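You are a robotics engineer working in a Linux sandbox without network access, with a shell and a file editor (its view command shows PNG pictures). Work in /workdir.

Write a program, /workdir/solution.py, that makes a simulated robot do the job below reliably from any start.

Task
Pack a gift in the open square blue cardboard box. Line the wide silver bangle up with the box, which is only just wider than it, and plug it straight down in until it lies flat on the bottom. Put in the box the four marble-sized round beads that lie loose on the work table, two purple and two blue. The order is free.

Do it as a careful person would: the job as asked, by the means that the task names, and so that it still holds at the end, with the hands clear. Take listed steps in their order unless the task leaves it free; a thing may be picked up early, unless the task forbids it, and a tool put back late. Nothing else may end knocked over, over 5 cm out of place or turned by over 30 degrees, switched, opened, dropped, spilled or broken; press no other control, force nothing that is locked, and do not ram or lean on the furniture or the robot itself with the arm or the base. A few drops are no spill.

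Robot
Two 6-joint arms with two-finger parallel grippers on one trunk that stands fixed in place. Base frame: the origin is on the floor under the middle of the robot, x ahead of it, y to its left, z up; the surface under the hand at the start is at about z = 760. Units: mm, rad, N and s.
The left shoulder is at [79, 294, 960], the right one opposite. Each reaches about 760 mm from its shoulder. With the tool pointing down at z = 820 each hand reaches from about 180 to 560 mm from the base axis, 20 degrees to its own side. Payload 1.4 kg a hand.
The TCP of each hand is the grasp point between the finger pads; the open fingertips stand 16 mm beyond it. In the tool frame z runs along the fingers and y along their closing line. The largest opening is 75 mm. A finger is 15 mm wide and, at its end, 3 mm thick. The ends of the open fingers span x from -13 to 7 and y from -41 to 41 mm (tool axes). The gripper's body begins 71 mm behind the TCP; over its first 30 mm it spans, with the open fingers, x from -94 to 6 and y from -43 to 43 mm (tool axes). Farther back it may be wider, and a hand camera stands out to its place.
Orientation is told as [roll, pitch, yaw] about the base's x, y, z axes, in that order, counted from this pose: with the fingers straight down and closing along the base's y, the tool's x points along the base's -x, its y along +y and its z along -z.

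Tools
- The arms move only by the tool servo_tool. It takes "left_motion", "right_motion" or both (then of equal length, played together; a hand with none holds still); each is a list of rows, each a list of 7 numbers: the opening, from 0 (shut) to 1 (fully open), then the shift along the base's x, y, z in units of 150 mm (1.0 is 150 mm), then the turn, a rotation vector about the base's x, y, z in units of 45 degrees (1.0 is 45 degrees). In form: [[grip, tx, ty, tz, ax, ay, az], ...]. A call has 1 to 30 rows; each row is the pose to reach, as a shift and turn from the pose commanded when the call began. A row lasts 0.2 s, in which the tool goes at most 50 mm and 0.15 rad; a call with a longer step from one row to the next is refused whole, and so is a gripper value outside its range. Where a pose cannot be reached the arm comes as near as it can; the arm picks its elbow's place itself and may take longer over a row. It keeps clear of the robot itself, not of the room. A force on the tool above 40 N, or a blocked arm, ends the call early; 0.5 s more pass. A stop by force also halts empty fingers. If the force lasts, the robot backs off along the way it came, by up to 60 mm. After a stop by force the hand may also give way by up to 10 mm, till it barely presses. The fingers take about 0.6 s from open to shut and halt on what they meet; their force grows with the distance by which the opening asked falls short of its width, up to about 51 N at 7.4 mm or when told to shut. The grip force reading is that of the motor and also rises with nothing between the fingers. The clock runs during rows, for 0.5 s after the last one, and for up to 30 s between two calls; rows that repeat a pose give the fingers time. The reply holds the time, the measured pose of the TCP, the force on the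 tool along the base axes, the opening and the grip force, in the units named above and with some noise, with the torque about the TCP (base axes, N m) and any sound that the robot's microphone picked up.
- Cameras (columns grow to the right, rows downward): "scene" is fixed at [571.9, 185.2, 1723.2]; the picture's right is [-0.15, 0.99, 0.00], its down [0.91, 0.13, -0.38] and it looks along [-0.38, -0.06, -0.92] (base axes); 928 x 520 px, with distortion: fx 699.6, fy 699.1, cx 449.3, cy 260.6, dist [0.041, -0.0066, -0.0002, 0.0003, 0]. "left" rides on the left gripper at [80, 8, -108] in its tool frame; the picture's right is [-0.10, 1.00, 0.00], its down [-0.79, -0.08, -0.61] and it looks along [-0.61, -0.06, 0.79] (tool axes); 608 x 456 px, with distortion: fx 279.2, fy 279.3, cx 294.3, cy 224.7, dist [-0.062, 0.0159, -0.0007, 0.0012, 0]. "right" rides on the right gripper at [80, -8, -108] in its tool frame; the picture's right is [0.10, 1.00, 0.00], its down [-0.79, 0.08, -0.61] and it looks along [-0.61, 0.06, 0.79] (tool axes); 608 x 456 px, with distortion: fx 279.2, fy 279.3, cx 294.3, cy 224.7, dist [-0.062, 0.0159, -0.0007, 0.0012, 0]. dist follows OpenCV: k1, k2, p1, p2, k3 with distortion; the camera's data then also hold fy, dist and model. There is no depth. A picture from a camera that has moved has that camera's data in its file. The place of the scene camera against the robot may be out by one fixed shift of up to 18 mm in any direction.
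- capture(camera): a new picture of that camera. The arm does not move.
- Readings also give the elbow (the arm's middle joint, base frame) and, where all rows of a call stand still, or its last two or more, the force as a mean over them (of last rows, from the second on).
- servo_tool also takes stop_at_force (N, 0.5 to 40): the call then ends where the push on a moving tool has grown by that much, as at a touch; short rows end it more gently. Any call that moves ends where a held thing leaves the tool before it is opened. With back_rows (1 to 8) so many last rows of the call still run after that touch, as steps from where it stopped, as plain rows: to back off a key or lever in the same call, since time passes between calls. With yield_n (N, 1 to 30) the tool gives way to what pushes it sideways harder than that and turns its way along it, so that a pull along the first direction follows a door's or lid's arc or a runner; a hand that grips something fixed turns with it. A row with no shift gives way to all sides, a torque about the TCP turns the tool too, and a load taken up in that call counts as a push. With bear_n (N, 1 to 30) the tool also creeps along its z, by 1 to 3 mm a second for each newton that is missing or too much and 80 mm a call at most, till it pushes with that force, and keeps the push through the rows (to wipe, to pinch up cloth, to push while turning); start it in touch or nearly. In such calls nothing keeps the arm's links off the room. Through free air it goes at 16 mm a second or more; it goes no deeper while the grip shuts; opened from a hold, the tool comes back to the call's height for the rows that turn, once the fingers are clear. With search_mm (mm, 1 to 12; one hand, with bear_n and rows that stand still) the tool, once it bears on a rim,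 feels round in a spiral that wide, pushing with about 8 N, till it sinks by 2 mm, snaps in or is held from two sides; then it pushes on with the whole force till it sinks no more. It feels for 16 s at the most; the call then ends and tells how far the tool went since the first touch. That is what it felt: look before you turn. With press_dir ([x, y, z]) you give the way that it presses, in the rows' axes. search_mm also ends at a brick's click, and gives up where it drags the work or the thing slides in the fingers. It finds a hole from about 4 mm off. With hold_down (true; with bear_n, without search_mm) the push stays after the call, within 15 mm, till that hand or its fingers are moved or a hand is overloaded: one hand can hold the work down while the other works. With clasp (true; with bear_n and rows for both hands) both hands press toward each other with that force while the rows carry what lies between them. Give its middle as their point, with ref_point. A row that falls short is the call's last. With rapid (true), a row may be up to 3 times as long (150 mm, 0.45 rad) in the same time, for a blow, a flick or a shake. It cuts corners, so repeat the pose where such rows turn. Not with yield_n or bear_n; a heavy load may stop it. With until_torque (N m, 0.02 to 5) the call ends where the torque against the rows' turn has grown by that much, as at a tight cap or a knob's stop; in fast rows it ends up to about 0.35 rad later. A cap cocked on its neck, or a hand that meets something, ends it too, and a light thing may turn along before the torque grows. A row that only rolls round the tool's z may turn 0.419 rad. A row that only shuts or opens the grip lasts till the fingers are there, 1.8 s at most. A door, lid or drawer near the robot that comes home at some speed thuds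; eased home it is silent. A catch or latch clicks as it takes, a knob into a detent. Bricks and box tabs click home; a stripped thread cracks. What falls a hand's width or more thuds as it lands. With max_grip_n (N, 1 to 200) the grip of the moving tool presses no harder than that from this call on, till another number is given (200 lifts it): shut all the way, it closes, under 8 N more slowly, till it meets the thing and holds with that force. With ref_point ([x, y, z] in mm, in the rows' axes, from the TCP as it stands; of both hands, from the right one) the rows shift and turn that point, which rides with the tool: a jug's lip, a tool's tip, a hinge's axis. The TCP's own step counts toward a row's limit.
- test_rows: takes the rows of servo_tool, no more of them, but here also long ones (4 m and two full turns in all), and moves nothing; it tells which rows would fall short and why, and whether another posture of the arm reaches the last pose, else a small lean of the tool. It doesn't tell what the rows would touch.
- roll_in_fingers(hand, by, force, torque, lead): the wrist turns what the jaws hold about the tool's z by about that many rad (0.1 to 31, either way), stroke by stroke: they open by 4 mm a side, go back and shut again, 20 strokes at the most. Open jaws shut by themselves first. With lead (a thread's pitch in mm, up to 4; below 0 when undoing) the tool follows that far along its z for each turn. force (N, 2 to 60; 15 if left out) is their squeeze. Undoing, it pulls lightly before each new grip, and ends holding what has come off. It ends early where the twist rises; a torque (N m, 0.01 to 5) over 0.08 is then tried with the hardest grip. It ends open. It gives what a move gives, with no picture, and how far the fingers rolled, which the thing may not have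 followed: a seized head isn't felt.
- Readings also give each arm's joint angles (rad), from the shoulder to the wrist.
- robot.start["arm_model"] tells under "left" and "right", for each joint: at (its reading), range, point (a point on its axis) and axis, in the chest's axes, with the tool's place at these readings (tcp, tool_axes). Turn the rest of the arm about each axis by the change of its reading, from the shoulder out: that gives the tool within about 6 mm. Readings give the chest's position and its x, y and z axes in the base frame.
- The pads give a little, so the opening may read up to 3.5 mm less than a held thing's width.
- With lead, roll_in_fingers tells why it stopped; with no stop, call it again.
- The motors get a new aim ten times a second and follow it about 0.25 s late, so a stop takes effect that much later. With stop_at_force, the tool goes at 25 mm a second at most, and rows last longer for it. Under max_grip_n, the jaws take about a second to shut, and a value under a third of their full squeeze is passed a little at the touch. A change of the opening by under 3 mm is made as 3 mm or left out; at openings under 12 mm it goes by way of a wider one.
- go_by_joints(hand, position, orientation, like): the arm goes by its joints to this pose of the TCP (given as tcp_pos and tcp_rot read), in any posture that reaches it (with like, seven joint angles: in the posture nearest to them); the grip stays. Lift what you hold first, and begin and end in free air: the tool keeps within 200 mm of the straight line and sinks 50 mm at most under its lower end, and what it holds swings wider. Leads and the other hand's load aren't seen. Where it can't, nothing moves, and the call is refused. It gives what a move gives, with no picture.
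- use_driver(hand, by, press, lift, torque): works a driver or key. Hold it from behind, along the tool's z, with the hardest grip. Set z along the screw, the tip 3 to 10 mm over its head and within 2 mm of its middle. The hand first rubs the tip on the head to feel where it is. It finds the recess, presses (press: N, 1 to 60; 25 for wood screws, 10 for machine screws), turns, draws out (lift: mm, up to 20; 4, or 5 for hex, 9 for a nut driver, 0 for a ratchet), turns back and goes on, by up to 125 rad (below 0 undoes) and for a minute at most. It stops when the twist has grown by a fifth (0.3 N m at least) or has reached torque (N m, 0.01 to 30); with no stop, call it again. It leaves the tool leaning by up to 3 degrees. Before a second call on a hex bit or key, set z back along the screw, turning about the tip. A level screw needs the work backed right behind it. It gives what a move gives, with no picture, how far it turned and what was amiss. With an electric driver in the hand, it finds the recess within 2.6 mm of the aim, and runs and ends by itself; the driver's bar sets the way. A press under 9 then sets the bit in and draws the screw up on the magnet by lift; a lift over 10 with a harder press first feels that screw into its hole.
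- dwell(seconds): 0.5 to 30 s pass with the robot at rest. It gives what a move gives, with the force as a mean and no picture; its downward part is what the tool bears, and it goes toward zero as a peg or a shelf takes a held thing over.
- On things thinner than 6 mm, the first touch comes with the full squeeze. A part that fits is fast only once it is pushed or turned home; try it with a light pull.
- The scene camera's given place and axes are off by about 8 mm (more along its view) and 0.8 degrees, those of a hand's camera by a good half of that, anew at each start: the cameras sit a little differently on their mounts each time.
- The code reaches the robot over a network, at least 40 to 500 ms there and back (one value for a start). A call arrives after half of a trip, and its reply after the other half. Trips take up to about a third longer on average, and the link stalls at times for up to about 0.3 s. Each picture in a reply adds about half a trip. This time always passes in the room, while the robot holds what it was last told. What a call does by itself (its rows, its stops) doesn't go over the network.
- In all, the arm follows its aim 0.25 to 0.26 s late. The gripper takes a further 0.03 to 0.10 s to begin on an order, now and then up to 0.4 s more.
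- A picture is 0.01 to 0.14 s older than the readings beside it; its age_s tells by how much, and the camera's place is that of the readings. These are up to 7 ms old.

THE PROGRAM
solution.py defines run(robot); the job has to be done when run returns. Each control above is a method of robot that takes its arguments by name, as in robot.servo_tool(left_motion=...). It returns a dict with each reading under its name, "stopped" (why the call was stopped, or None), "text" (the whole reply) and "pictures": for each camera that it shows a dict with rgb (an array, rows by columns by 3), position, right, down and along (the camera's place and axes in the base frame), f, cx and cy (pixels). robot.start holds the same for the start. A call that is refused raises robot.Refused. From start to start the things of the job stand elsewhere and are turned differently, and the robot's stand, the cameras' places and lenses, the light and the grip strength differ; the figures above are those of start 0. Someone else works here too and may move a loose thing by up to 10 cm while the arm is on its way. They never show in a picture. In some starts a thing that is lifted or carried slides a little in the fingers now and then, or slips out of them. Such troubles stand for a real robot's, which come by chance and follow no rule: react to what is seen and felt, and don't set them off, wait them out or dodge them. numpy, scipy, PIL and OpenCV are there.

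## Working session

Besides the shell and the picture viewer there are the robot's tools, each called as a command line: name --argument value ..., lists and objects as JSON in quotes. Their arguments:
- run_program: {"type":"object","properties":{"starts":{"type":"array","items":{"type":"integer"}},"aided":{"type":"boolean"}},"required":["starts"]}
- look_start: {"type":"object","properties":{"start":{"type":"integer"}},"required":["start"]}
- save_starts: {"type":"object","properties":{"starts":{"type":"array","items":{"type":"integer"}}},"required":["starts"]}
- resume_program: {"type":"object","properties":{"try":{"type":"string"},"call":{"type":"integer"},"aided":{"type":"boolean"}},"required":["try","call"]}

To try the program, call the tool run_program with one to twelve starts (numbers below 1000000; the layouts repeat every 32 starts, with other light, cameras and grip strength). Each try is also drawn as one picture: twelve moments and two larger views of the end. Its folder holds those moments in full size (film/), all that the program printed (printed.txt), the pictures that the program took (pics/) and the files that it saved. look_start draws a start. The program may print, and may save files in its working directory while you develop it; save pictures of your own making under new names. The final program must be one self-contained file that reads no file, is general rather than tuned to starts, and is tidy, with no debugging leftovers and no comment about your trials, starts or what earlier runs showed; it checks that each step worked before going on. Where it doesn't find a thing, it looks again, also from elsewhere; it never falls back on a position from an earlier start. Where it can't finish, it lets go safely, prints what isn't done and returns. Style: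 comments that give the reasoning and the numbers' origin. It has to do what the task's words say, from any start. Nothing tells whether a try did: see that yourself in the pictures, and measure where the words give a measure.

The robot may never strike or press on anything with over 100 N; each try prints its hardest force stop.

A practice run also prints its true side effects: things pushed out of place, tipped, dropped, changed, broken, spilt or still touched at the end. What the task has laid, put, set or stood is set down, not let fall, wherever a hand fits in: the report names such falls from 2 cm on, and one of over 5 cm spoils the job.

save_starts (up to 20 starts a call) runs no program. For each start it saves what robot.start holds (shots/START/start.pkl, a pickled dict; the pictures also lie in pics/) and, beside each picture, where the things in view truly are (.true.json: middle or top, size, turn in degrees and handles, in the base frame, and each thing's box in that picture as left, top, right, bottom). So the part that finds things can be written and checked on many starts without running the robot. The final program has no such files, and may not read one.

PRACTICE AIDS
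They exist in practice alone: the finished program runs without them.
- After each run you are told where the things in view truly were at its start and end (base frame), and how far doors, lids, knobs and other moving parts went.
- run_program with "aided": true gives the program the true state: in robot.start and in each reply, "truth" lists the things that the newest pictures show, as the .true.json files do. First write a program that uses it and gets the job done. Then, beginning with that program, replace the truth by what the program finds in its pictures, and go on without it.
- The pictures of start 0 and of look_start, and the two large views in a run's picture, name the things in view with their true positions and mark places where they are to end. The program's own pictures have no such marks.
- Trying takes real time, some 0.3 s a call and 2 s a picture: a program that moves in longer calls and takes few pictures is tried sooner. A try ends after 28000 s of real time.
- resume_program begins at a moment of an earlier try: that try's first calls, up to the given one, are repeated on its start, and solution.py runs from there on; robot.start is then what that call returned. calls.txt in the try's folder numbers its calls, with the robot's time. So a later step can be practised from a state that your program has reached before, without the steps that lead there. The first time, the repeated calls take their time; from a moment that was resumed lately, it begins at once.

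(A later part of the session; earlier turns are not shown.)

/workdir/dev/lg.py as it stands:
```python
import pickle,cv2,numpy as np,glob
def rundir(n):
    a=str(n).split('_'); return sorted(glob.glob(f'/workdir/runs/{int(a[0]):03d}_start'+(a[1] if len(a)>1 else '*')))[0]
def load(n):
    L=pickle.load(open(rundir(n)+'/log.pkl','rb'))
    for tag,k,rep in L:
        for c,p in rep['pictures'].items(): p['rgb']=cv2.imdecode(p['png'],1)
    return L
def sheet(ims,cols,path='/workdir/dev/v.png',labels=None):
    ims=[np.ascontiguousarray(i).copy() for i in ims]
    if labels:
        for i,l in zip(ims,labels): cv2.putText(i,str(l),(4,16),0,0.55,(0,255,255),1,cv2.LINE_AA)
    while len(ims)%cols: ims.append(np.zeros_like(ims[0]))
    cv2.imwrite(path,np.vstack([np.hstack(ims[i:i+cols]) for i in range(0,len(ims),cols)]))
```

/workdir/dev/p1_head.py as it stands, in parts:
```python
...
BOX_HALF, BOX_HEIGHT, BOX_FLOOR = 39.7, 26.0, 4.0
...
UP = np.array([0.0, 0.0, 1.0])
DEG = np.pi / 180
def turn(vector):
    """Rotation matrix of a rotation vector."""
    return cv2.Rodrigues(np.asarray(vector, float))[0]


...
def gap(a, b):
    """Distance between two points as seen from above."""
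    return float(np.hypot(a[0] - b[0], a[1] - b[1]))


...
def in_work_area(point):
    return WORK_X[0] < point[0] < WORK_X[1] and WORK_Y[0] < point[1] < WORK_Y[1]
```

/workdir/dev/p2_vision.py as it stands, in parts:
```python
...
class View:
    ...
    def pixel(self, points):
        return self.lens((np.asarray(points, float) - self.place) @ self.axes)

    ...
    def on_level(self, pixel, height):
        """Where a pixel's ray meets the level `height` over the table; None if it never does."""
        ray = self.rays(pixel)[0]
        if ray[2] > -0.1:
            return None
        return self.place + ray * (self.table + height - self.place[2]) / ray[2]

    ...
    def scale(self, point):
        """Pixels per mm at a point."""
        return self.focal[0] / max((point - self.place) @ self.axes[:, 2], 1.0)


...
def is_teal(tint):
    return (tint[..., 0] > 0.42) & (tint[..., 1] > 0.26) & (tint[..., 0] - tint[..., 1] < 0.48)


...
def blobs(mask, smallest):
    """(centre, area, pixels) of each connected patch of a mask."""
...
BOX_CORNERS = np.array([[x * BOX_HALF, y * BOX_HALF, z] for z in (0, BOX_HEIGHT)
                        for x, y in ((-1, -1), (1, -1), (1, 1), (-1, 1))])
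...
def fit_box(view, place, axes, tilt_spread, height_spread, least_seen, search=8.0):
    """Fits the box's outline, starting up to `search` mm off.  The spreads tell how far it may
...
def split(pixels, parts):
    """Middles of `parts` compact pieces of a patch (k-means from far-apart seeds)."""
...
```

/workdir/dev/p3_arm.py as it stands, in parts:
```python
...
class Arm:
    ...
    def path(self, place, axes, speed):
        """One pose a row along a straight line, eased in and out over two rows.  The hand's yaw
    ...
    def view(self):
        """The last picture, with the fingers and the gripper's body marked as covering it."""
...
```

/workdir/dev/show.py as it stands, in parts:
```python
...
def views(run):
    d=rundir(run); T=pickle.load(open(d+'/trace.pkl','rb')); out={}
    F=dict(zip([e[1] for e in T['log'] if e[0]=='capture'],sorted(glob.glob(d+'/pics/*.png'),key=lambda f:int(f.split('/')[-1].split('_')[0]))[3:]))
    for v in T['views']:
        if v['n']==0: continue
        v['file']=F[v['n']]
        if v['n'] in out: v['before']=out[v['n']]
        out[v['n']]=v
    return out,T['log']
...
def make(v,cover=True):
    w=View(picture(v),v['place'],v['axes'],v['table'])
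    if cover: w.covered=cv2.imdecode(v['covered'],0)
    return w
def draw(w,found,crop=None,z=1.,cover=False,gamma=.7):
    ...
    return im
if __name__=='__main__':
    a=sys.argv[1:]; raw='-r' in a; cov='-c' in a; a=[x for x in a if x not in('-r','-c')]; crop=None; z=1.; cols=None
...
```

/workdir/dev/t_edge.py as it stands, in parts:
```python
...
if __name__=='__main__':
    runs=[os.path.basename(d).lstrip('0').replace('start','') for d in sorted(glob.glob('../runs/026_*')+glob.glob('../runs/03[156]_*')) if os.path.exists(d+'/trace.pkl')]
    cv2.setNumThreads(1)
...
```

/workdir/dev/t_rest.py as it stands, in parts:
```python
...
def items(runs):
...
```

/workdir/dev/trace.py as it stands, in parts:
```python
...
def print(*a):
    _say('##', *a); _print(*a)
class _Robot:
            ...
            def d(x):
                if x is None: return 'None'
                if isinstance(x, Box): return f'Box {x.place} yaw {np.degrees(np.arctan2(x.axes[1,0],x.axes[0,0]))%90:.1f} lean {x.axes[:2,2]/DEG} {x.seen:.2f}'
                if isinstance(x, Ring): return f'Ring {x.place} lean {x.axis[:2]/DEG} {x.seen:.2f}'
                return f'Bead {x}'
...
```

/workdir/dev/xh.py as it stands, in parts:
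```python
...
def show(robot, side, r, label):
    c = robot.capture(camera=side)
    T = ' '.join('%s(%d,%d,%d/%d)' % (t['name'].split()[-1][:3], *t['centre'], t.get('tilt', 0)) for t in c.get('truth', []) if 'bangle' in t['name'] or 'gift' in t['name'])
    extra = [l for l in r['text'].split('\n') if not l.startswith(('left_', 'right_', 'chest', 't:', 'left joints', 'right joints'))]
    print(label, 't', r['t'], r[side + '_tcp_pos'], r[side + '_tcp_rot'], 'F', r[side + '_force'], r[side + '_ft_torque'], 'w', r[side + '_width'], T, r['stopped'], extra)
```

run_program --starts '[100,98,109,111]'

```text
start 100: the program ran to its end; ended at 225 s after 149 calls; force stops 0; side effects: none; picture: runs/037_start100/film.png
truly, at the start (base frame, mm): silver bangle middle [415.0, 219.0, 769.0], turned -154.0 degrees; gift box middle [400.0, 99.0, 773.0], turned -13.0 degrees; large amethyst bead middle [444.0, -73.0, 768.0], turned 154.0 degrees; large amethyst bead middle [374.0, 376.0, 768.0], turned 71.0 degrees; large lapis bead middle [326.0, -343.0, 768.0], turned -115.0 degrees; large lapis bead middle [351.0, -215.0, 768.0], turned 129.0 degrees; chain-nose pliers middle [630.0, 147.0, 764.0], turned -90.0 degrees; round pendant blank middle [616.0, -32.0, 761.0], turned -90.0 degrees; peacock pendant middle [638.0, 47.0, 766.0], turned -90.0 degrees; round-nose pliers handle middle [639.0, -215.0, 764.0], turned to -0.0 degrees (shut 17.0, open 0.0); chain-nose pliers handle middle [666.0, 155.0, 764.0], turned to -0.0 degrees (shut 17.0, open 0.0); stone bead link middle [659.0, 63.0, 764.0], turned 90.0 degrees; stone bead link middle [659.0, 32.0, 764.0], turned -90.0 degrees; round-nose pliers middle [663.0, -242.0, 764.0],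 turned 28.0 degrees; wire-wrapped silk bead middle [683.0, 84.0, 765.0], turned -128.0 degrees
truly, at the end (base frame, mm): silver bangle middle [389.0, 95.0, 773.0], turned -171.0 degrees; gift box middle [389.0, 95.0, 773.0], turned -13.0 degrees; large amethyst bead middle [389.0, 103.0, 772.0], turned 166.0 degrees; large amethyst bead middle [369.0, 106.0, 772.0], turned 27.0 degrees; large lapis bead middle [385.0, 87.0, 772.0], turned -59.0 degrees; large lapis bead middle [411.0, 95.0, 772.0], turned 84.0 degrees; leather polishing block middle [620.0, -480.0, 772.0], turned -20.0 degrees; turquoise bead middle [625.0, 455.0, 764.0], turned -43.0 degrees; copper disc middle [615.0, 635.0, 761.0], turned -90.0 degrees; steel bench block middle [640.0, 570.0, 769.0], turned -84.0 degrees; howlite bead middle [610.0, -305.0, 764.0], turned 4.0 degrees; flat-nose pliers middle [657.0, 373.0, 764.0], turned -18.0 degrees
truly, parts that move: round-nose pliers handle turns from 17 (shut) to 0 (open) degrees: -0 at the start, -0 to -0 on the way, -0 at the end; chain-nose pliers handle turns from 17 (shut) to 0 (open) degrees: -0 at the start, -0 to -0 on the way, -0 at the end; flat-nose pliers handle turns from 17 (shut) to 0 (open) degrees: -0 at the start, -0 to -0 on the way, -0 at the end

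start 98: the program ran to its end; ended at 241 s after 163 calls; force stops 0; side effects: none; picture: runs/037_start98/film.png
truly, at the start (base frame, mm): silver bangle middle [484.0, 127.0, 769.0], turned -60.0 degrees; gift box middle [496.0, 6.0, 773.0], turned 68.0 degrees; large amethyst bead middle [495.0, -247.0, 768.0], turned -170.0 degrees; large amethyst bead middle [401.0, 363.0, 768.0], turned 63.0 degrees; large lapis bead middle [361.0, -200.0, 768.0], turned 163.0 degrees; large lapis bead middle [478.0, -115.0, 768.0], turned -39.0 degrees; round pendant blank middle [616.0, -132.0, 761.0], turned -90.0 degrees; peacock pendant middle [638.0, -53.0, 766.0], turned -90.0 degrees; copper disc middle [615.0, 535.0, 761.0], turned -90.0 degrees; steel bench block middle [640.0, 470.0, 769.0], turned -84.0 degrees; stone bead link middle [659.0, -68.0, 764.0], turned -90.0 degrees; round-nose pliers handle middle [639.0, -315.0, 764.0], turned to -0.0 degrees (shut 17.0, open 0.0); stone bead link middle [659.0, -37.0, 764.0], turned 90.0 degrees; wire-wrapped silk bead middle [676.0, -94.0, 765.0], turned -91.0 degrees; stone bead link middle [689.0, -118.0, 764.0], turned 174.0 degrees
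truly, at the end (base frame, mm): silver bangle middle [483.0, 6.0, 773.0], turned -72.0 degrees; gift box middle [483.0, 6.0, 773.0], turned 68.0 degrees; large amethyst bead middle [480.0, 30.0, 772.0], turned -152.0 degrees; large amethyst bead middle [479.0, -5.0, 772.0], turned 18.0 degrees; large lapis bead middle [504.0, 17.0, 772.0], turned -160.0 degrees; large lapis bead middle [494.0, 5.0, 772.0], turned -29.0 degrees; leather polishing block middle [620.0, -580.0, 772.0], turned -20.0 degrees; howlite bead middle [610.0, -405.0, 764.0], turned 4.0 degrees
truly, parts that move: round-nose pliers handle turns from 17 (shut) to 0 (open) degrees: -0 at the start, -0 to -0 on the way, -0 at the end; chain-nose pliers handle turns from 17 (shut) to 0 (open) degrees: -0 at the start, -0 to -0 on the way, -0 at the end; flat-nose pliers handle turns from 17 (shut) to 0 (open) degrees: -0 at the start, -0 to -0 on the way, -0 at the end

start 109: the program ran to its end; ended at 304 s after 184 calls; force stops 0; side effects: none; picture: runs/037_start109/film.png
truly, at the start (base frame, mm): silver bangle middle [450.0, 244.0, 769.0], turned 151.0 degrees; gift box middle [465.0, 106.0, 773.0], turned -38.0 degrees; large amethyst bead middle [374.0, -281.0, 768.0], turned -136.0 degrees; large amethyst bead middle [460.0, 329.0, 768.0], turned 127.0 degrees; large lapis bead middle [348.0, -203.0, 768.0], turned -134.0 degrees; large lapis bead middle [473.0, -84.0, 768.0], turned -108.0 degrees; round pendant blank middle [616.0, -32.0, 761.0], turned -90.0 degrees; round-nose pliers handle middle [639.0, -215.0, 764.0], turned to -0.0 degrees (shut 17.0, open 0.0); howlite bead middle [610.0, -305.0, 764.0], turned 4.0 degrees; round-nose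 pliers middle [663.0, -242.0, 764.0], turned 28.0 degrees; peacock pendant middle [638.0, 48.0, 766.0], turned -90.0 degrees; stone bead link middle [659.0, 32.0, 764.0], turned -90.0 degrees; wire-wrapped silk bead middle [676.0, 7.0, 765.0], turned -91.0 degrees; stone bead link middle [659.0, 63.0, 764.0], turned 90.0 degrees; turquoise bead middle [625.0, 455.0, 764.0], turned -43.0 degrees
truly, at the end (base frame, mm): silver bangle middle [460.0, 116.0, 773.0], turned 133.0 degrees; gift box middle [460.0, 116.0, 773.0], turned -38.0 degrees; large amethyst bead middle [455.0, 106.0, 772.0], turned -75.0 degrees; large amethyst bead middle [443.0, 120.0, 772.0], turned 103.0 degrees; large lapis bead middle [469.0, 126.0, 772.0], turned -100.0 degrees; large lapis bead middle [472.0, 102.0, 772.0], turned -112.0 degrees; leather polishing block middle [620.0, -480.0, 772.0], turned -20.0 degrees; howlite bead middle [610.0, -305.0, 764.0], turned 4.0 degrees
truly, parts that move: round-nose pliers handle turns from 17 (shut) to 0 (open) degrees: -0 at the start, -0 to -0 on the way, -0 at the end; chain-nose pliers handle turns from 17 (shut) to 0 (open) degrees: -0 at the start, -0 to -0 on the way, -0 at the end; flat-nose pliers handle turns from 17 (shut) to 0 (open) degrees: -0 at the start, -0 to -0 on the way, -0 at the end

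start 111: the program ran to its end; ended at 700 s after 490 calls; force stops 0; side effects: none; picture: runs/037_start111/film.png
truly, at the start (base frame, mm): silver bangle middle [408.0, 97.0, 769.0], turned 87.0 degrees; gift box middle [532.0, 51.0, 773.0], turned -129.0 degrees; large amethyst bead middle [437.0, -213.0, 768.0], turned -2.0 degrees; large amethyst bead middle [446.0, 235.0, 768.0], turned 82.0 degrees; large lapis bead middle [376.0, -332.0, 768.0], turned -77.0 degrees; large lapis bead middle [478.0, -110.0, 768.0], turned 12.0 degrees; chain-nose pliers middle [630.0, 97.0, 764.0], turned -90.0 degrees; round pendant blank middle [616.0, -82.0, 761.0], turned -90.0 degrees; peacock pendant middle [638.0, -3.0, 766.0], turned -90.0 degrees; chain-nose pliers handle middle [666.0, 105.0, 764.0], turned to -0.0 degrees (shut 17.0, open 0.0); round-nose pliers handle middle [639.0, -265.0, 764.0], turned to -0.0 degrees (shut 17.0, open 0.0); stone bead link middle [659.0, 13.0, 764.0], turned 90.0 degrees; stone bead link middle [659.0, -18.0, 764.0], turned -90.0 degrees; wire-wrapped silk bead middle [676.0, -44.0, 765.0], turned -91.0 degrees; wire-wrapped silk bead middle [683.0, 34.0, 765.0], turned -128.0 degrees; flat-nose pliers middle [657.0, 323.0, 764.0], turned -18.0 degrees
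truly, at the end (base frame, mm): silver bangle middle [527.0, 60.0, 773.0], turned 87.0 degrees; gift box middle [527.0, 60.0, 773.0], turned -131.0 degrees; large amethyst bead middle [437.0, -213.0, 768.0], turned -2.0 degrees; large amethyst bead middle [518.0, 67.0, 772.0], turned 64.0 degrees; large lapis bead middle [528.0, 52.0, 772.0], turned 1.0 degrees; large lapis bead middle [545.0, 47.0, 772.0], turned 29.0 degrees; leather polishing block middle [620.0, -530.0, 772.0], turned -20.0 degrees; copper disc middle [615.0, 585.0, 761.0], turned -90.0 degrees; steel bench block middle [640.0, 520.0, 769.0], turned -84.0 degrees; turquoise bead middle [625.0, 405.0, 764.0], turned -43.0 degrees; howlite bead middle [610.0, -355.0, 764.0], turned 4.0 degrees
truly, parts that move: chain-nose pliers handle turns from 17 (shut) to 0 (open) degrees: -0 at the start, -0 to -0 on the way, -0 at the end; round-nose pliers handle turns from 17 (shut) to 0 (open) degrees: -0 at the start, -0 to -0 on the way, -0 at the end; flat-nose pliers handle turns from 17 (shut) to 0 (open) degrees: -0 at the start, -0 to -0 on the way, -0 at the end; caliper slide slides from 0 (shut) to 100 (open) mm: 22 at the start, 22 to 22 on the way, 22 at the end
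the fingers don't get round the bead
a bead isn't where it was seen
a bead isn't where it was seen
a bead isn't where it was seen
a bead isn't where it was seen
a bead isn't where it was seen
a bead isn't where it was seen
a bead isn't where it was seen
a bead isn't where it was seen
a bead isn't where it was seen
a bead isn't where it was seen
a bead isn't where it was seen
a bead isn't where it was seen
a bead isn't where it was seen
a bead isn't where it was seen
a bead isn't where it was seen
a bead isn't where it was seen
a bead isn't where it was seen
a bead isn't where it was seen
a bead isn't where it was seen
a bead isn't where it was seen
a bead isn't where it was seen
a bead isn't where it was seen
a bead isn't where it was seen
a bead isn't where it was seen
Not done: only 3 of the 4 beads are seen in the box.
```

```bash
cd /workdir/dev; n=$(grep -B2 "get round" ../runs/037_start111/trace.txt | grep -o '^\[[0-9]*\]' | tr -d '[]' | tail -1); echo $n; python3 tt.py 37_111 $((n-26)) $((n+62)) | grep -v " to \[255\|opening" | cut -c1-190
```

```text
189
[165] t=224 r to [494.9 31.5 853.6] rpy [-0 -25 37.3] err [1 -1.4 0.9] F [-7.2, -5.9, -0.5] w 74.8
[166] right TRUE  | Box [525 68.2 762.5] yaw 51.5 lean [-0 -0.1] 1.00 | Bead [516 74 774.3] | Bead [528 61 774.3] | Bead [545 57 774.3]
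[168] t=228 r to [428.4 -209.4 837] rpy [-0 -10 13.8] err [-0.6 2 0.5] F [7.5, 1.9, -0.6] w 34.1
[169] right TRUE  | Bead [436.1 -211.6 770.3] | Bead [514.9 84.6 770.3] | Bead [542.4 63.6 770.3] | Bead [615.1 155.1 770.3] | Bead [607.1 100.2 770.3] | Bead [606.4 127.7 770.3] | Bead [650
[170] t=230 r to [434.6 -211.9 803.2] rpy [-0 -10 13.8] err [-0.4 0.7 0.7] F [-0.7, 0.8, 2.9] w 34.1
[171] right TRUE  | Bead [434.3 -213 770.3] | Bead [512.9 82.6 770.3] | Bead [539.1 59.6 770.3] | Bead [520.9 63.5 770.3] | Bead [604.3 98.4 770.3] | Bead [615.1 154.4 770.3] | Bead [643.6 1
[172] t=231 r to [432.7 -213.4 787.2] rpy [-0 -10 13.8] err [-0.5 0.5 -0] F [-1.4, -0.5, 1.0] w 34.1
[173] t=232 r to [432.7 -213.4 771.2] rpy [-0 -10 13.8] err [-0.6 0.2 5.6] F [-1.7, -0.3, 5.6] w 33.9
[174] t=234 r to [432.7 -213.4 763.2] rpy [-0 -10 13.8] err [-0.6 0.2 13.1] F [-2.3, -0.8, 9.3] w 33.9
[176] right TRUE  | Bead [435.8 -211.8 768.7] | Bead [610.9 108.3 768.7]
[177] t=235 r to [436.3 -212.5 785.7] rpy [-0 -10 13.8] err [-0.1 0.2 -1.4] F [-0.3, -0.1, -2.6] w 34.1
[178] t=236 r to [436.3 -212.5 769.7] rpy [-0 -10 13.8] err [3.2 1 7] F [-0.7, 0.0, 6.9] w 33.9
[180] right TRUE  | Bead [436.5 -212.3 768.4] | Bead [610.5 107.1 768.4]
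[181] t=238 r to [431.5 -213.9 785.4] rpy [-0 -10 13.8] err [-1.1 -0.7 -0.9] F [2.0, 1.3, -1.5] w 34.1
[182] t=240 r to [431.5 -213.9 769.4] rpy [-0 -10 13.8] err [-2.7 -0.2 7] F [-5.4, -0.8, 6.4] w 33.9
[184] right TRUE  | Bead [437.1 -211 768.5]
[185] t=242 r to [438.3 -211.3 785.4] rpy [-0 -10 13.8] err [0.2 0.5 0.3] F [-3.6, -1.4, 1.0] w 34.1
[186] t=243 r to [438.3 -211.3 769.4] rpy [-0 -10 13.8] err [0.8 -0.7 7.2] F [-5.2, -1.8, 4.7] w 33.9
[187] t=244 r to [438.3 -211.3 761.4] rpy [-0 -10 13.8] err [0.6 0.9 14.7] F [0.2, -1.3, 10.1] w 33.9
[189] right TRUE  | Bead [435.9 -211.7 768.6] | Bead [610.4 108.3 768.6]
## the fingers don't get round the bead
[190] t=247 r to [439.1 -211.2 823.6] rpy [0 -10.3 13.9] err [-0.8 -0.2 -0.7] F [-0.3, 0.2, -3.2] w 34.1
[192] scene TRUE  | None
[193] t=252 l to [366.7 557.2 910] rpy [0 0 40] err [0.4 1.2 2.5] F [-1.5, -1.0, -0.9] w 75.0
[194] left TRUE  | None
[195] t=254 l to [451.5 383.3 910] rpy [0 0 12] err [0.6 0 1.9] F [-7.2, -1.1, -1.3] w 75.0
[196] left TRUE  | Box [541.4 74 753.8] yaw 51.7 lean [1.6 -2] 1.00 |  | Bead [544 35.7 768] | Bead [561.3 30.7 768] | Bead [451.5 -231 768]
[197] t=258 l to [541.4 74 843.8] rpy [-0 -20 -25.2] err [1.3 -1.7 2.4] F [-7.9, 4.5, -0.9] w 75.0
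[198] left TRUE  | None | Box [526.6 53.3 762.1] yaw 51.7 lean [0.5 0] 0.98 | Bead [518.2 58.3 774.3] | Bead [547.2 40.3 774.3] | Bead [529.2 44.3 774.3]
[200] t=262 l to [544.1 14.5 840.8] rpy [0 -30 -55.8] err [1.2 0.2 0.7] F [-9.2, 5.0, -1.5] w 33.9
[201] left TRUE  | Bead [543.5 37.7 770.3] | Bead [525.4 41.5 770.3] | Bead [441.7 -229.5 770.3] | Bead [543.5 37.7 770.3] | Bead [525.4 41.5 770.3] | Bead [441.6 -229.9 770.3]
## a bead isn't where it was seen
[203] scene TRUE  | None
[204] t=269 l to [366.7 557.2 910] rpy [0 0 40] err [-0.8 1.4 1] F [-8.5, -8.4, -1.6] w 33.9
[205] left TRUE  | None
[206] t=272 l to [451.5 383.3 910] rpy [0 0 12] err [0.5 -0.1 -0.8] F [-8.1, -1.3, -1.5] w 33.9
[207] left TRUE  | Box [542.4 74.7 751.8] yaw 51.9 lean [1.4 -2.4] 1.00 |  | Bead [543.9 35.3 768] | Bead [561.2 30.9 768] | Bead [451.5 -231 768]
[209] t=276 l to [542.4 74.7 841.8] rpy [0 -20 -25.1] err [3.1 -0.4 0.5] F [6.6, -2.2, 2.0] w 74.5
[210] left TRUE  | None | Box [527.6 53.3 762.7] yaw 51.5 lean [0 0.1] 0.97 | Bead [518.6 58.4 774.6] | Bead [549.6 39.4 774.6] | Bead [529.6 44.4 774.6]
[212] t=280 l to [543.4 14 843.2] rpy [-0 -30 -55.9] err [0.8 0.5 -0.1] F [-12.2, 6.0, -1.0] w 34.5
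[213] left TRUE  | Bead [525.2 41.8 770.6] | Bead [543.4 37.7 770.6] | Bead [619.2 87.9 770.6] | Bead [441.4 -227.7 770.6] | Bead [525.2 41.7 770.6] | Bead [543.3 37.9 770.6] | Bead [441.4 -
## a bead isn't where it was seen
[215] scene TRUE  | None
[216] t=287 l to [366.7 557.2 910] rpy [0 0 40] err [-0.3 -0.1 -0.6] F [-5.0, -4.4, -2.1] w 34.5
[217] left TRUE  | None
[218] t=290 l to [451.5 383.3 910] rpy [0 0 12] err [-1.5 0.4 0.5] F [-10.5, -2.9, -0.9] w 34.5
[219] left TRUE  | Box [541.4 75.8 751.8] yaw 51.8 lean [1.5 -2.6] 1.00 | Bead [567.4 72.8 763.8] | Bead [543.9 35.4 768] | Bead [561.2 30.8 768] | Bead [451.4 -231 768]
[221] t=294 l to [541.4 75.8 841.8] rpy [0 -20 -25] err [0.9 0.4 1.8] F [-3.3, 2.3, 0.4] w 74.5
[222] left TRUE  | None | Box [527.4 54 762.3] yaw 51.5 lean [0.1 -0] 0.97 | Bead [517.6 59 774.3] | Bead [547.6 41 774.3] | Bead [529.6 45 774.3]
[224] t=298 l to [544.4 13.5 842.9] rpy [0 -30 -55.9] err [1.4 0.7 2] F [-1.6, 0.1, 0.6] w 34.5
[225] left TRUE  | Bead [526.3 41.1 770.3] | Bead [544.1 37.4 770.3] | Bead [441.8 -229.3 770.3] | Bead [526.4 41 770.3] | Bead [544.1 37.5 770.3] | Bead [514 55.8 770.3] | Bead [441.7 -229.
## a bead isn't where it was seen
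[227] scene TRUE  | None
[228] t=305 l to [366.7 557.2 910] rpy [0 0 40] err [-1 0.1 -0.8] F [-8.3, -7.2, -1.6] w 34.5
[229] left TRUE  | None
[230] t=308 l to [451.5 383.3 910] rpy [0 0 12] err [-0.3 -1.1 -1.4] F [-7.9, -2.0, -1.8] w 34.5
[231] left TRUE  | Box [542.4 75.3 751.7] yaw 51.9 lean [1.3 -2.6] 1.00 |  | Bead [543.9 35.7 768] | Bead [561.2 30.9 768] | Bead [451.4 -231 768]
[233] t=312 l to [542.4 75.3 841.7] rpy [-0 -20 -25] err [2.6 -0.5 0] F [-8.8, 4.0, 0.1] w 74.5
[234] left TRUE  | None | Box [527.4 53.6 762.4] yaw 51.5 lean [0 0] 0.99 | Bead [517.5 58.7 774.4] | Bead [547.5 40.7 774.4] | Bead [529.5 44.7 774.4]
[236] t=316 l to [543.3 13.7 843.1] rpy [0 -30 -55.9] err [-0.7 1.7 -0.2] F [-6.0, 2.4, -0.9] w 34.5
[237] left TRUE  | Bead [526 41.6 770.4] | Bead [544.1 37.7 770.4] | Bead [514.3 56.2 770.4] | Bead [441.9 -228.1 770.4] | Bead [526.6 41.2 770.4] | Bead [544.1 37.7 770.4] | Bead [514.3 56 
## a bead isn't where it was seen
[239] scene TRUE  | None
[240] t=323 l to [366.7 557.2 910] rpy [0 0 40] err [0.9 -1 0.4] F [-7.0, -5.6, -2.1] w 34.5
[241] left TRUE  | None
[242] t=325 l to [451.5 383.3 910] rpy [0 0 12] err [-0.5 -0.8 0.8] F [-10.4, -1.5, -2.6] w 34.5
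[243] left TRUE  | Box [541.8 75.9 751.9] yaw 51.6 lean [1.3 -2.6] 1.00 | Bead [567.8 70.9 763.9] | Bead [543.9 35.4 768] | Bead [561 30.9 768] | Bead [451.4 -231 768]
[245] t=330 l to [541.8 75.9 841.9] rpy [0 -20 -25] err [2.8 -1.4 2.5] F [3.8, -0.9, 1.0] w 74.5
[246] left TRUE  | None | Box [527.9 54.1 762.8] yaw 51.5 lean [0 -0] 0.97 | Bead [518.9 59 774.8] | Bead [547.9 41 774.8] | Bead [529.9 45 774.8]
[248] t=334 l to [544.2 13.6 843.3] rpy [-0 -30 -55.9] err [0.1 1 0.9] F [-6.5, 3.5, -0.2] w 34.5
[249] left TRUE  | Bead [525.6 42.1 770.8] | Bead [543.6 38.3 770.8] | Bead [441.8 -226.1 770.8] | Bead [526 41.7 770.8] | Bead [543.5 38.3 770.8] | Bead [513.8 56.4 770.8] | Bead [441.8 -22
## a bead isn't where it was seen
[251] scene TRUE  | None
```

```bash
cd /workdir/dev; grep -A1 "capture scene" ../runs/037_start111/trace.txt | head -9 | cut -c1-140; cat > t_x.py <<'E'
from show import *
np.set_printoptions(precision=2,suppress=True,linewidth=200)
V,_=views('37_111'); ims=[]
b=[x for k,x in V[3]['found'] if k=='Box']; print(b)
for n in (3,192):
    w=make(V[n]); c=w.pixel(np.array([540,40,770.])).astype(int); x0,y0,z=c[0]-60,c[1]-50,7
    mask = cv2.morphologyEx(is_teal(w.tint).astype(np.uint8), cv2.MORPH_OPEN, np.ones((3, 3)))
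    mask = cv2.morphologyEx(mask, cv2.MORPH_CLOSE, np.ones((7, 7)))
    print(n,[(c_.round(),a) for c_,a,_ in sorted(blobs(mask,50),key=lambda b:-b[1])[:6]], 'need',0.2*(2*BOX_HALF*w.scale(np.array([540,40,770.])))**2)
    im=draw(w,V[n]['found'],(x0,y0,x0+120,y0+100),z)
    m=cv2.resize((mask*160+is_teal(w.tint)*95).astype(np.uint8)[y0:y0+100,x0:x0+120],None,fx=z,fy=z,interpolation=0)
    ims.append(np.vstack([im,cv2.cvtColor(m,cv2.COLOR_GRAY2BGR)]))
cv2.imwrite('v.png',cv2.resize(np.hstack(ims),None,fx=.7,fy=.7))
E
python3 t_x.py
```

```text
[3] capture scene
     find_box Box [548.8  33.  762.3] yaw 50.3 lean [-0.6  0.1] 0.89 (0.0s)
--
[133] capture scene
     find_box Box [543.2  43.5 755.5] yaw 48.8 lean [-0.  -0.1] 0.75 (0.1s)
--
[192] capture scene
     find_box None (0.0s)
--
[(array([548.82,  33.  , 762.33]), array([[ 0.64, -0.77, -0.01],
       [ 0.77,  0.64,  0.  ],
       [ 0.01, -0.01,  1.  ]]), np.float64(0.8943089430894309))]
3 [(array([530., 425.]), np.int32(3734))] need 739.1998481176929
192 [(array([551., 414.]), np.int32(534)), (array([511., 426.]), np.int32(451)), (array([551., 447.]), np.int32(221))] need 739.1998481176929
```

View /workdir/dev/v.png

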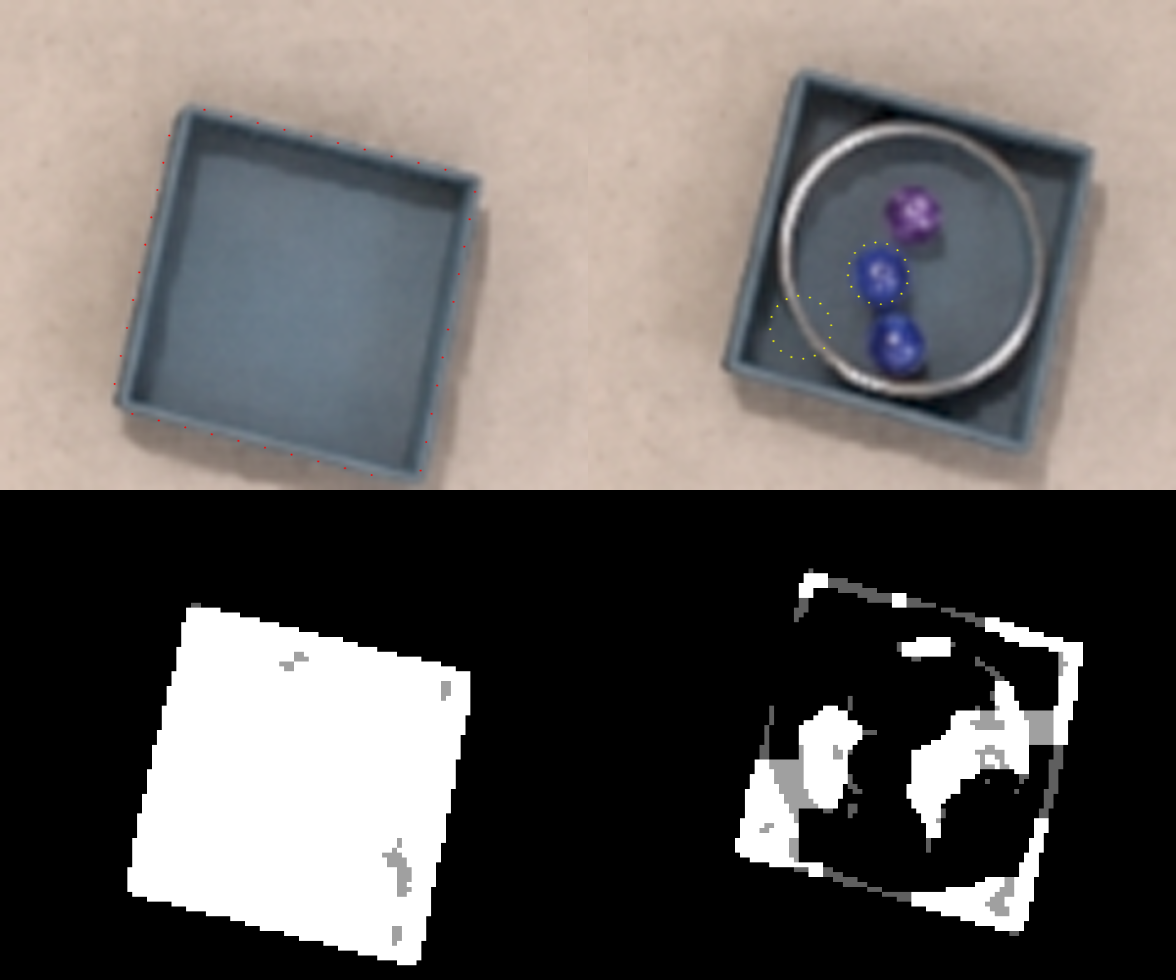

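```bash
cd /workdir/dev; cat > t_skid.py <<'E'
import re,glob,numpy as np
np.set_printoptions(precision=2,suppress=True,linewidth=200)
R=[];pairs=[]
for f in sorted(glob.glob('../runs/026_*/trace.txt')+glob.glob('../runs/03[13567]_*/trace.txt')):
    last=None; prev=None
    for l in open(f):
        m=re.match(r'\[\d+\] t=\d+ \w to \[(.*?)\] rpy \[(.*?)\] d \[.*?\] err \[(.*?)\].* w ([\d.]+)',l)
        if m:
            p,rpy,e=(np.array(x.split(),float) for x in m.groups()[:3]); w=float(m.group(4))
            last=(p,rpy,e) if 32<w<36 and e[2]>4.5 and p[2]<782 else None
            if not 32<w<36 or p[2]>795: prev=None
        elif 'capture' in l and last:
            p,rpy,e=last; h=np.radians(rpy[2]); a=e[0]*np.cos(h)+e[1]*np.sin(h); c=-e[0]*np.sin(h)+e[1]*np.cos(h)
            R.append((-rpy[1],a,c,prev is None))
            if prev is not None: pairs.append((prev,a))
            prev=a; last=None
R=np.array(R); print(len(R),'touches,',R[:,3].sum(),'first')
for lo,hi in ((-1,7),(7,12),(12,22),(22,40)):
    S=R[(R[:,0]>lo)&(R[:,0]<hi)]; print(lo,hi,len(S),'along',S[:,1].mean().round(2),S[:,1].std().round(2),'across',S[:,2].mean().round(2),S[:,2].std().round(2))
P=np.array(pairs); print(len(P),'slope',np.polyfit(P[:,0],P[:,1],1))
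E
python3 t_skid.py
cat > t_find.py <<'E'
from show import *
import show,glob,os
from multiprocessing import Pool
G=show.__dict__
def patches(view,strength,close):
    t=view.tint
    teal=(t[...,0]>0.42*strength)&(t[...,1]>0.26*strength)&(t[...,0]-t[...,1]<0.48)&(view.covered==0)
    mask = cv2.morphologyEx(teal.astype(np.uint8), cv2.MORPH_OPEN, np.ones((3, 3)))
    return cv2.morphologyEx(mask, cv2.MORPH_CLOSE, np.ones((close, close)))
def fb(view,mask,ts,hs,least):
    for centre, area, pixels in sorted(blobs(mask, 200), key=lambda blob: -blob[1])[:3]:
        middle = view.on_level(centre, BOX_HEIGHT / 2)
        if middle is None or not in_work_area(middle) or area < 0.2 * (2 * BOX_HALF * view.scale(middle)) ** 2: continue
        place = middle - UP * BOX_HEIGHT / 2
        ways = np.array([np.cos(np.arange(24) * 15 * DEG), np.sin(np.arange(24) * 15 * DEG)])
        extent = (pixels @ ways).max(0)
        turns = [turn(UP * yaw) for yaw in np.arange(0, 90, 5) * DEG]
        turns.sort(key=lambda axes: np.abs((view.pixel(BOX_CORNERS @ axes.T + place) @ ways).max(0) - extent).sum())
        for axes in turns[:6:5]:
            box = fit_box(view, place, axes, ts, hs, least, 12.0)
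            if box: return box
VARS=[(1,7),(1,21),(.75,7),(.75,21),(.6,21)]
def job(run):
    V,_=views(run); out=[]
    for n,v in sorted(V.items()):
        scene=v['pic']['f']>500; B=[x for k,x in v['found'] if k=='Box']
        if (run=='36_100' and n>80) or (run=='37_111' and n>230) or (run=='33_75' and n>300): continue
        if not scene and not (B and v['info']): continue
        w=make(v); res=[]
        for s,c in VARS:
            b=fb(w,patches(w,s,c),*((DEG,10.,.5) if scene else (1.5*DEG,15.,.55)))
            res.append(0 if b is None else 1 if not B or gap(b.place,B[-1][0])<3 else -1)
        kind='scene0' if scene and n<6 else 'scene' if scene else 'open' if v['info']['width']>60 else 'ring' if v['info']['width']>40 else 'bead'
        out.append((run,n,kind,res))
    return out
if __name__=='__main__':
    runs=[os.path.basename(d).lstrip('0').replace('start','') for d in sorted(glob.glob('../runs/026_*')+glob.glob('../runs/03[1367]_*')) if os.path.exists(d+'/trace.pkl')]
    cv2.setNumThreads(1)
    with Pool(2) as p: R=sum(p.map(job,runs),[])
    for kind in ('scene0','scene','open','ring','bead'):
        A=np.array([r[3] for r in R if r[2]==kind]); print(kind,len(A),'none',(A==0).sum(0),'wrong',(A==-1).sum(0),'first fails and variant too',((A[:,:1]==0)&(A!=1)).sum(0))
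    print([r for r in R if -1 in r[3]][:12]); print([r for r in R if r[3][0]==0 and r[3][3]!=1][:12])
E
time python3 t_find.py
```

```text
240 touches, 168.0 first
-1 7 8 along -1.02 0.7 across -0.16 0.86
7 12 182 along -0.01 1.4 across -0.07 0.59
12 22 18 along 0.69 1.11 across -0.11 0.83
22 40 32 along 1.1 1.79 across 0.15 0.89
72 slope [0.3 0.9]
scene0 36 none [0 0 0 0 0] wrong [0 0 0 0 0] first fails and variant too [0 0 0 0 0]
scene 27 none [8 0 0 0 0] wrong [1 0 0 0 0] first fails and variant too [8 0 0 0 0]
open 4 none [0 0 1 0 0] wrong [1 1 1 3 2] first fails and variant too [0 0 0 0 0]
ring 170 none [74 48 60 33 29] wrong [0 0 0 0 0] first fails and variant too [74 46 49 28 27]
bead 330 none [22  3 13  2  2] wrong [2 2 2 2 2] first fails and variant too [22  2 11  2  2]
[('31_77', 158, 'scene', [-1, 1, 1, 1, 1]), ('31_78', 144, 'open', [1, 1, 1, -1, 1]), ('31_78', 210, 'open', [1, 1, 0, -1, -1]), ('37_111', 196, 'open', [-1, -1, -1, -1, -1]), ('37_111', 207, 'bead', [-1, -1, -1, -1, -1]), ('37_111', 219, 'bead', [-1, -1, -1, -1, -1])]
[('26_64', 28, 'ring', [0, 0, 1, 0, 1]), ('26_68', 31, 'ring', [0, 1, 1, 0, 1]), ('26_69', 31, 'ring', [0, 0, 0, 0, 0]), ('26_69', 33, 'ring', [0, 0, 0, 0, 0]), ('26_70', 39, 'ring', [0, 0, 0, 0, 0]), ('26_71', 29, 'ring', [0, 1, 0, 0, 0]), ('31_73', 62, 'ring', [0, 0, 0, 0, 0]), ('31_73', 64, 'ring', [0, 0, 0, 0, 0]), ('31_73', 66, 'ring', [0, 0, 0, 0, 0]), ('31_74', 30, 'ring', [0, 0, 0, 0, 0]), ('31_74', 32, 'ring', [0, 0, 0, 0, 0]), ('31_74', 34, 'ring', [0, 0, 0, 0, 0])]
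real	2m54.971s
user	5m16.220s
sys	0m1.495s
```

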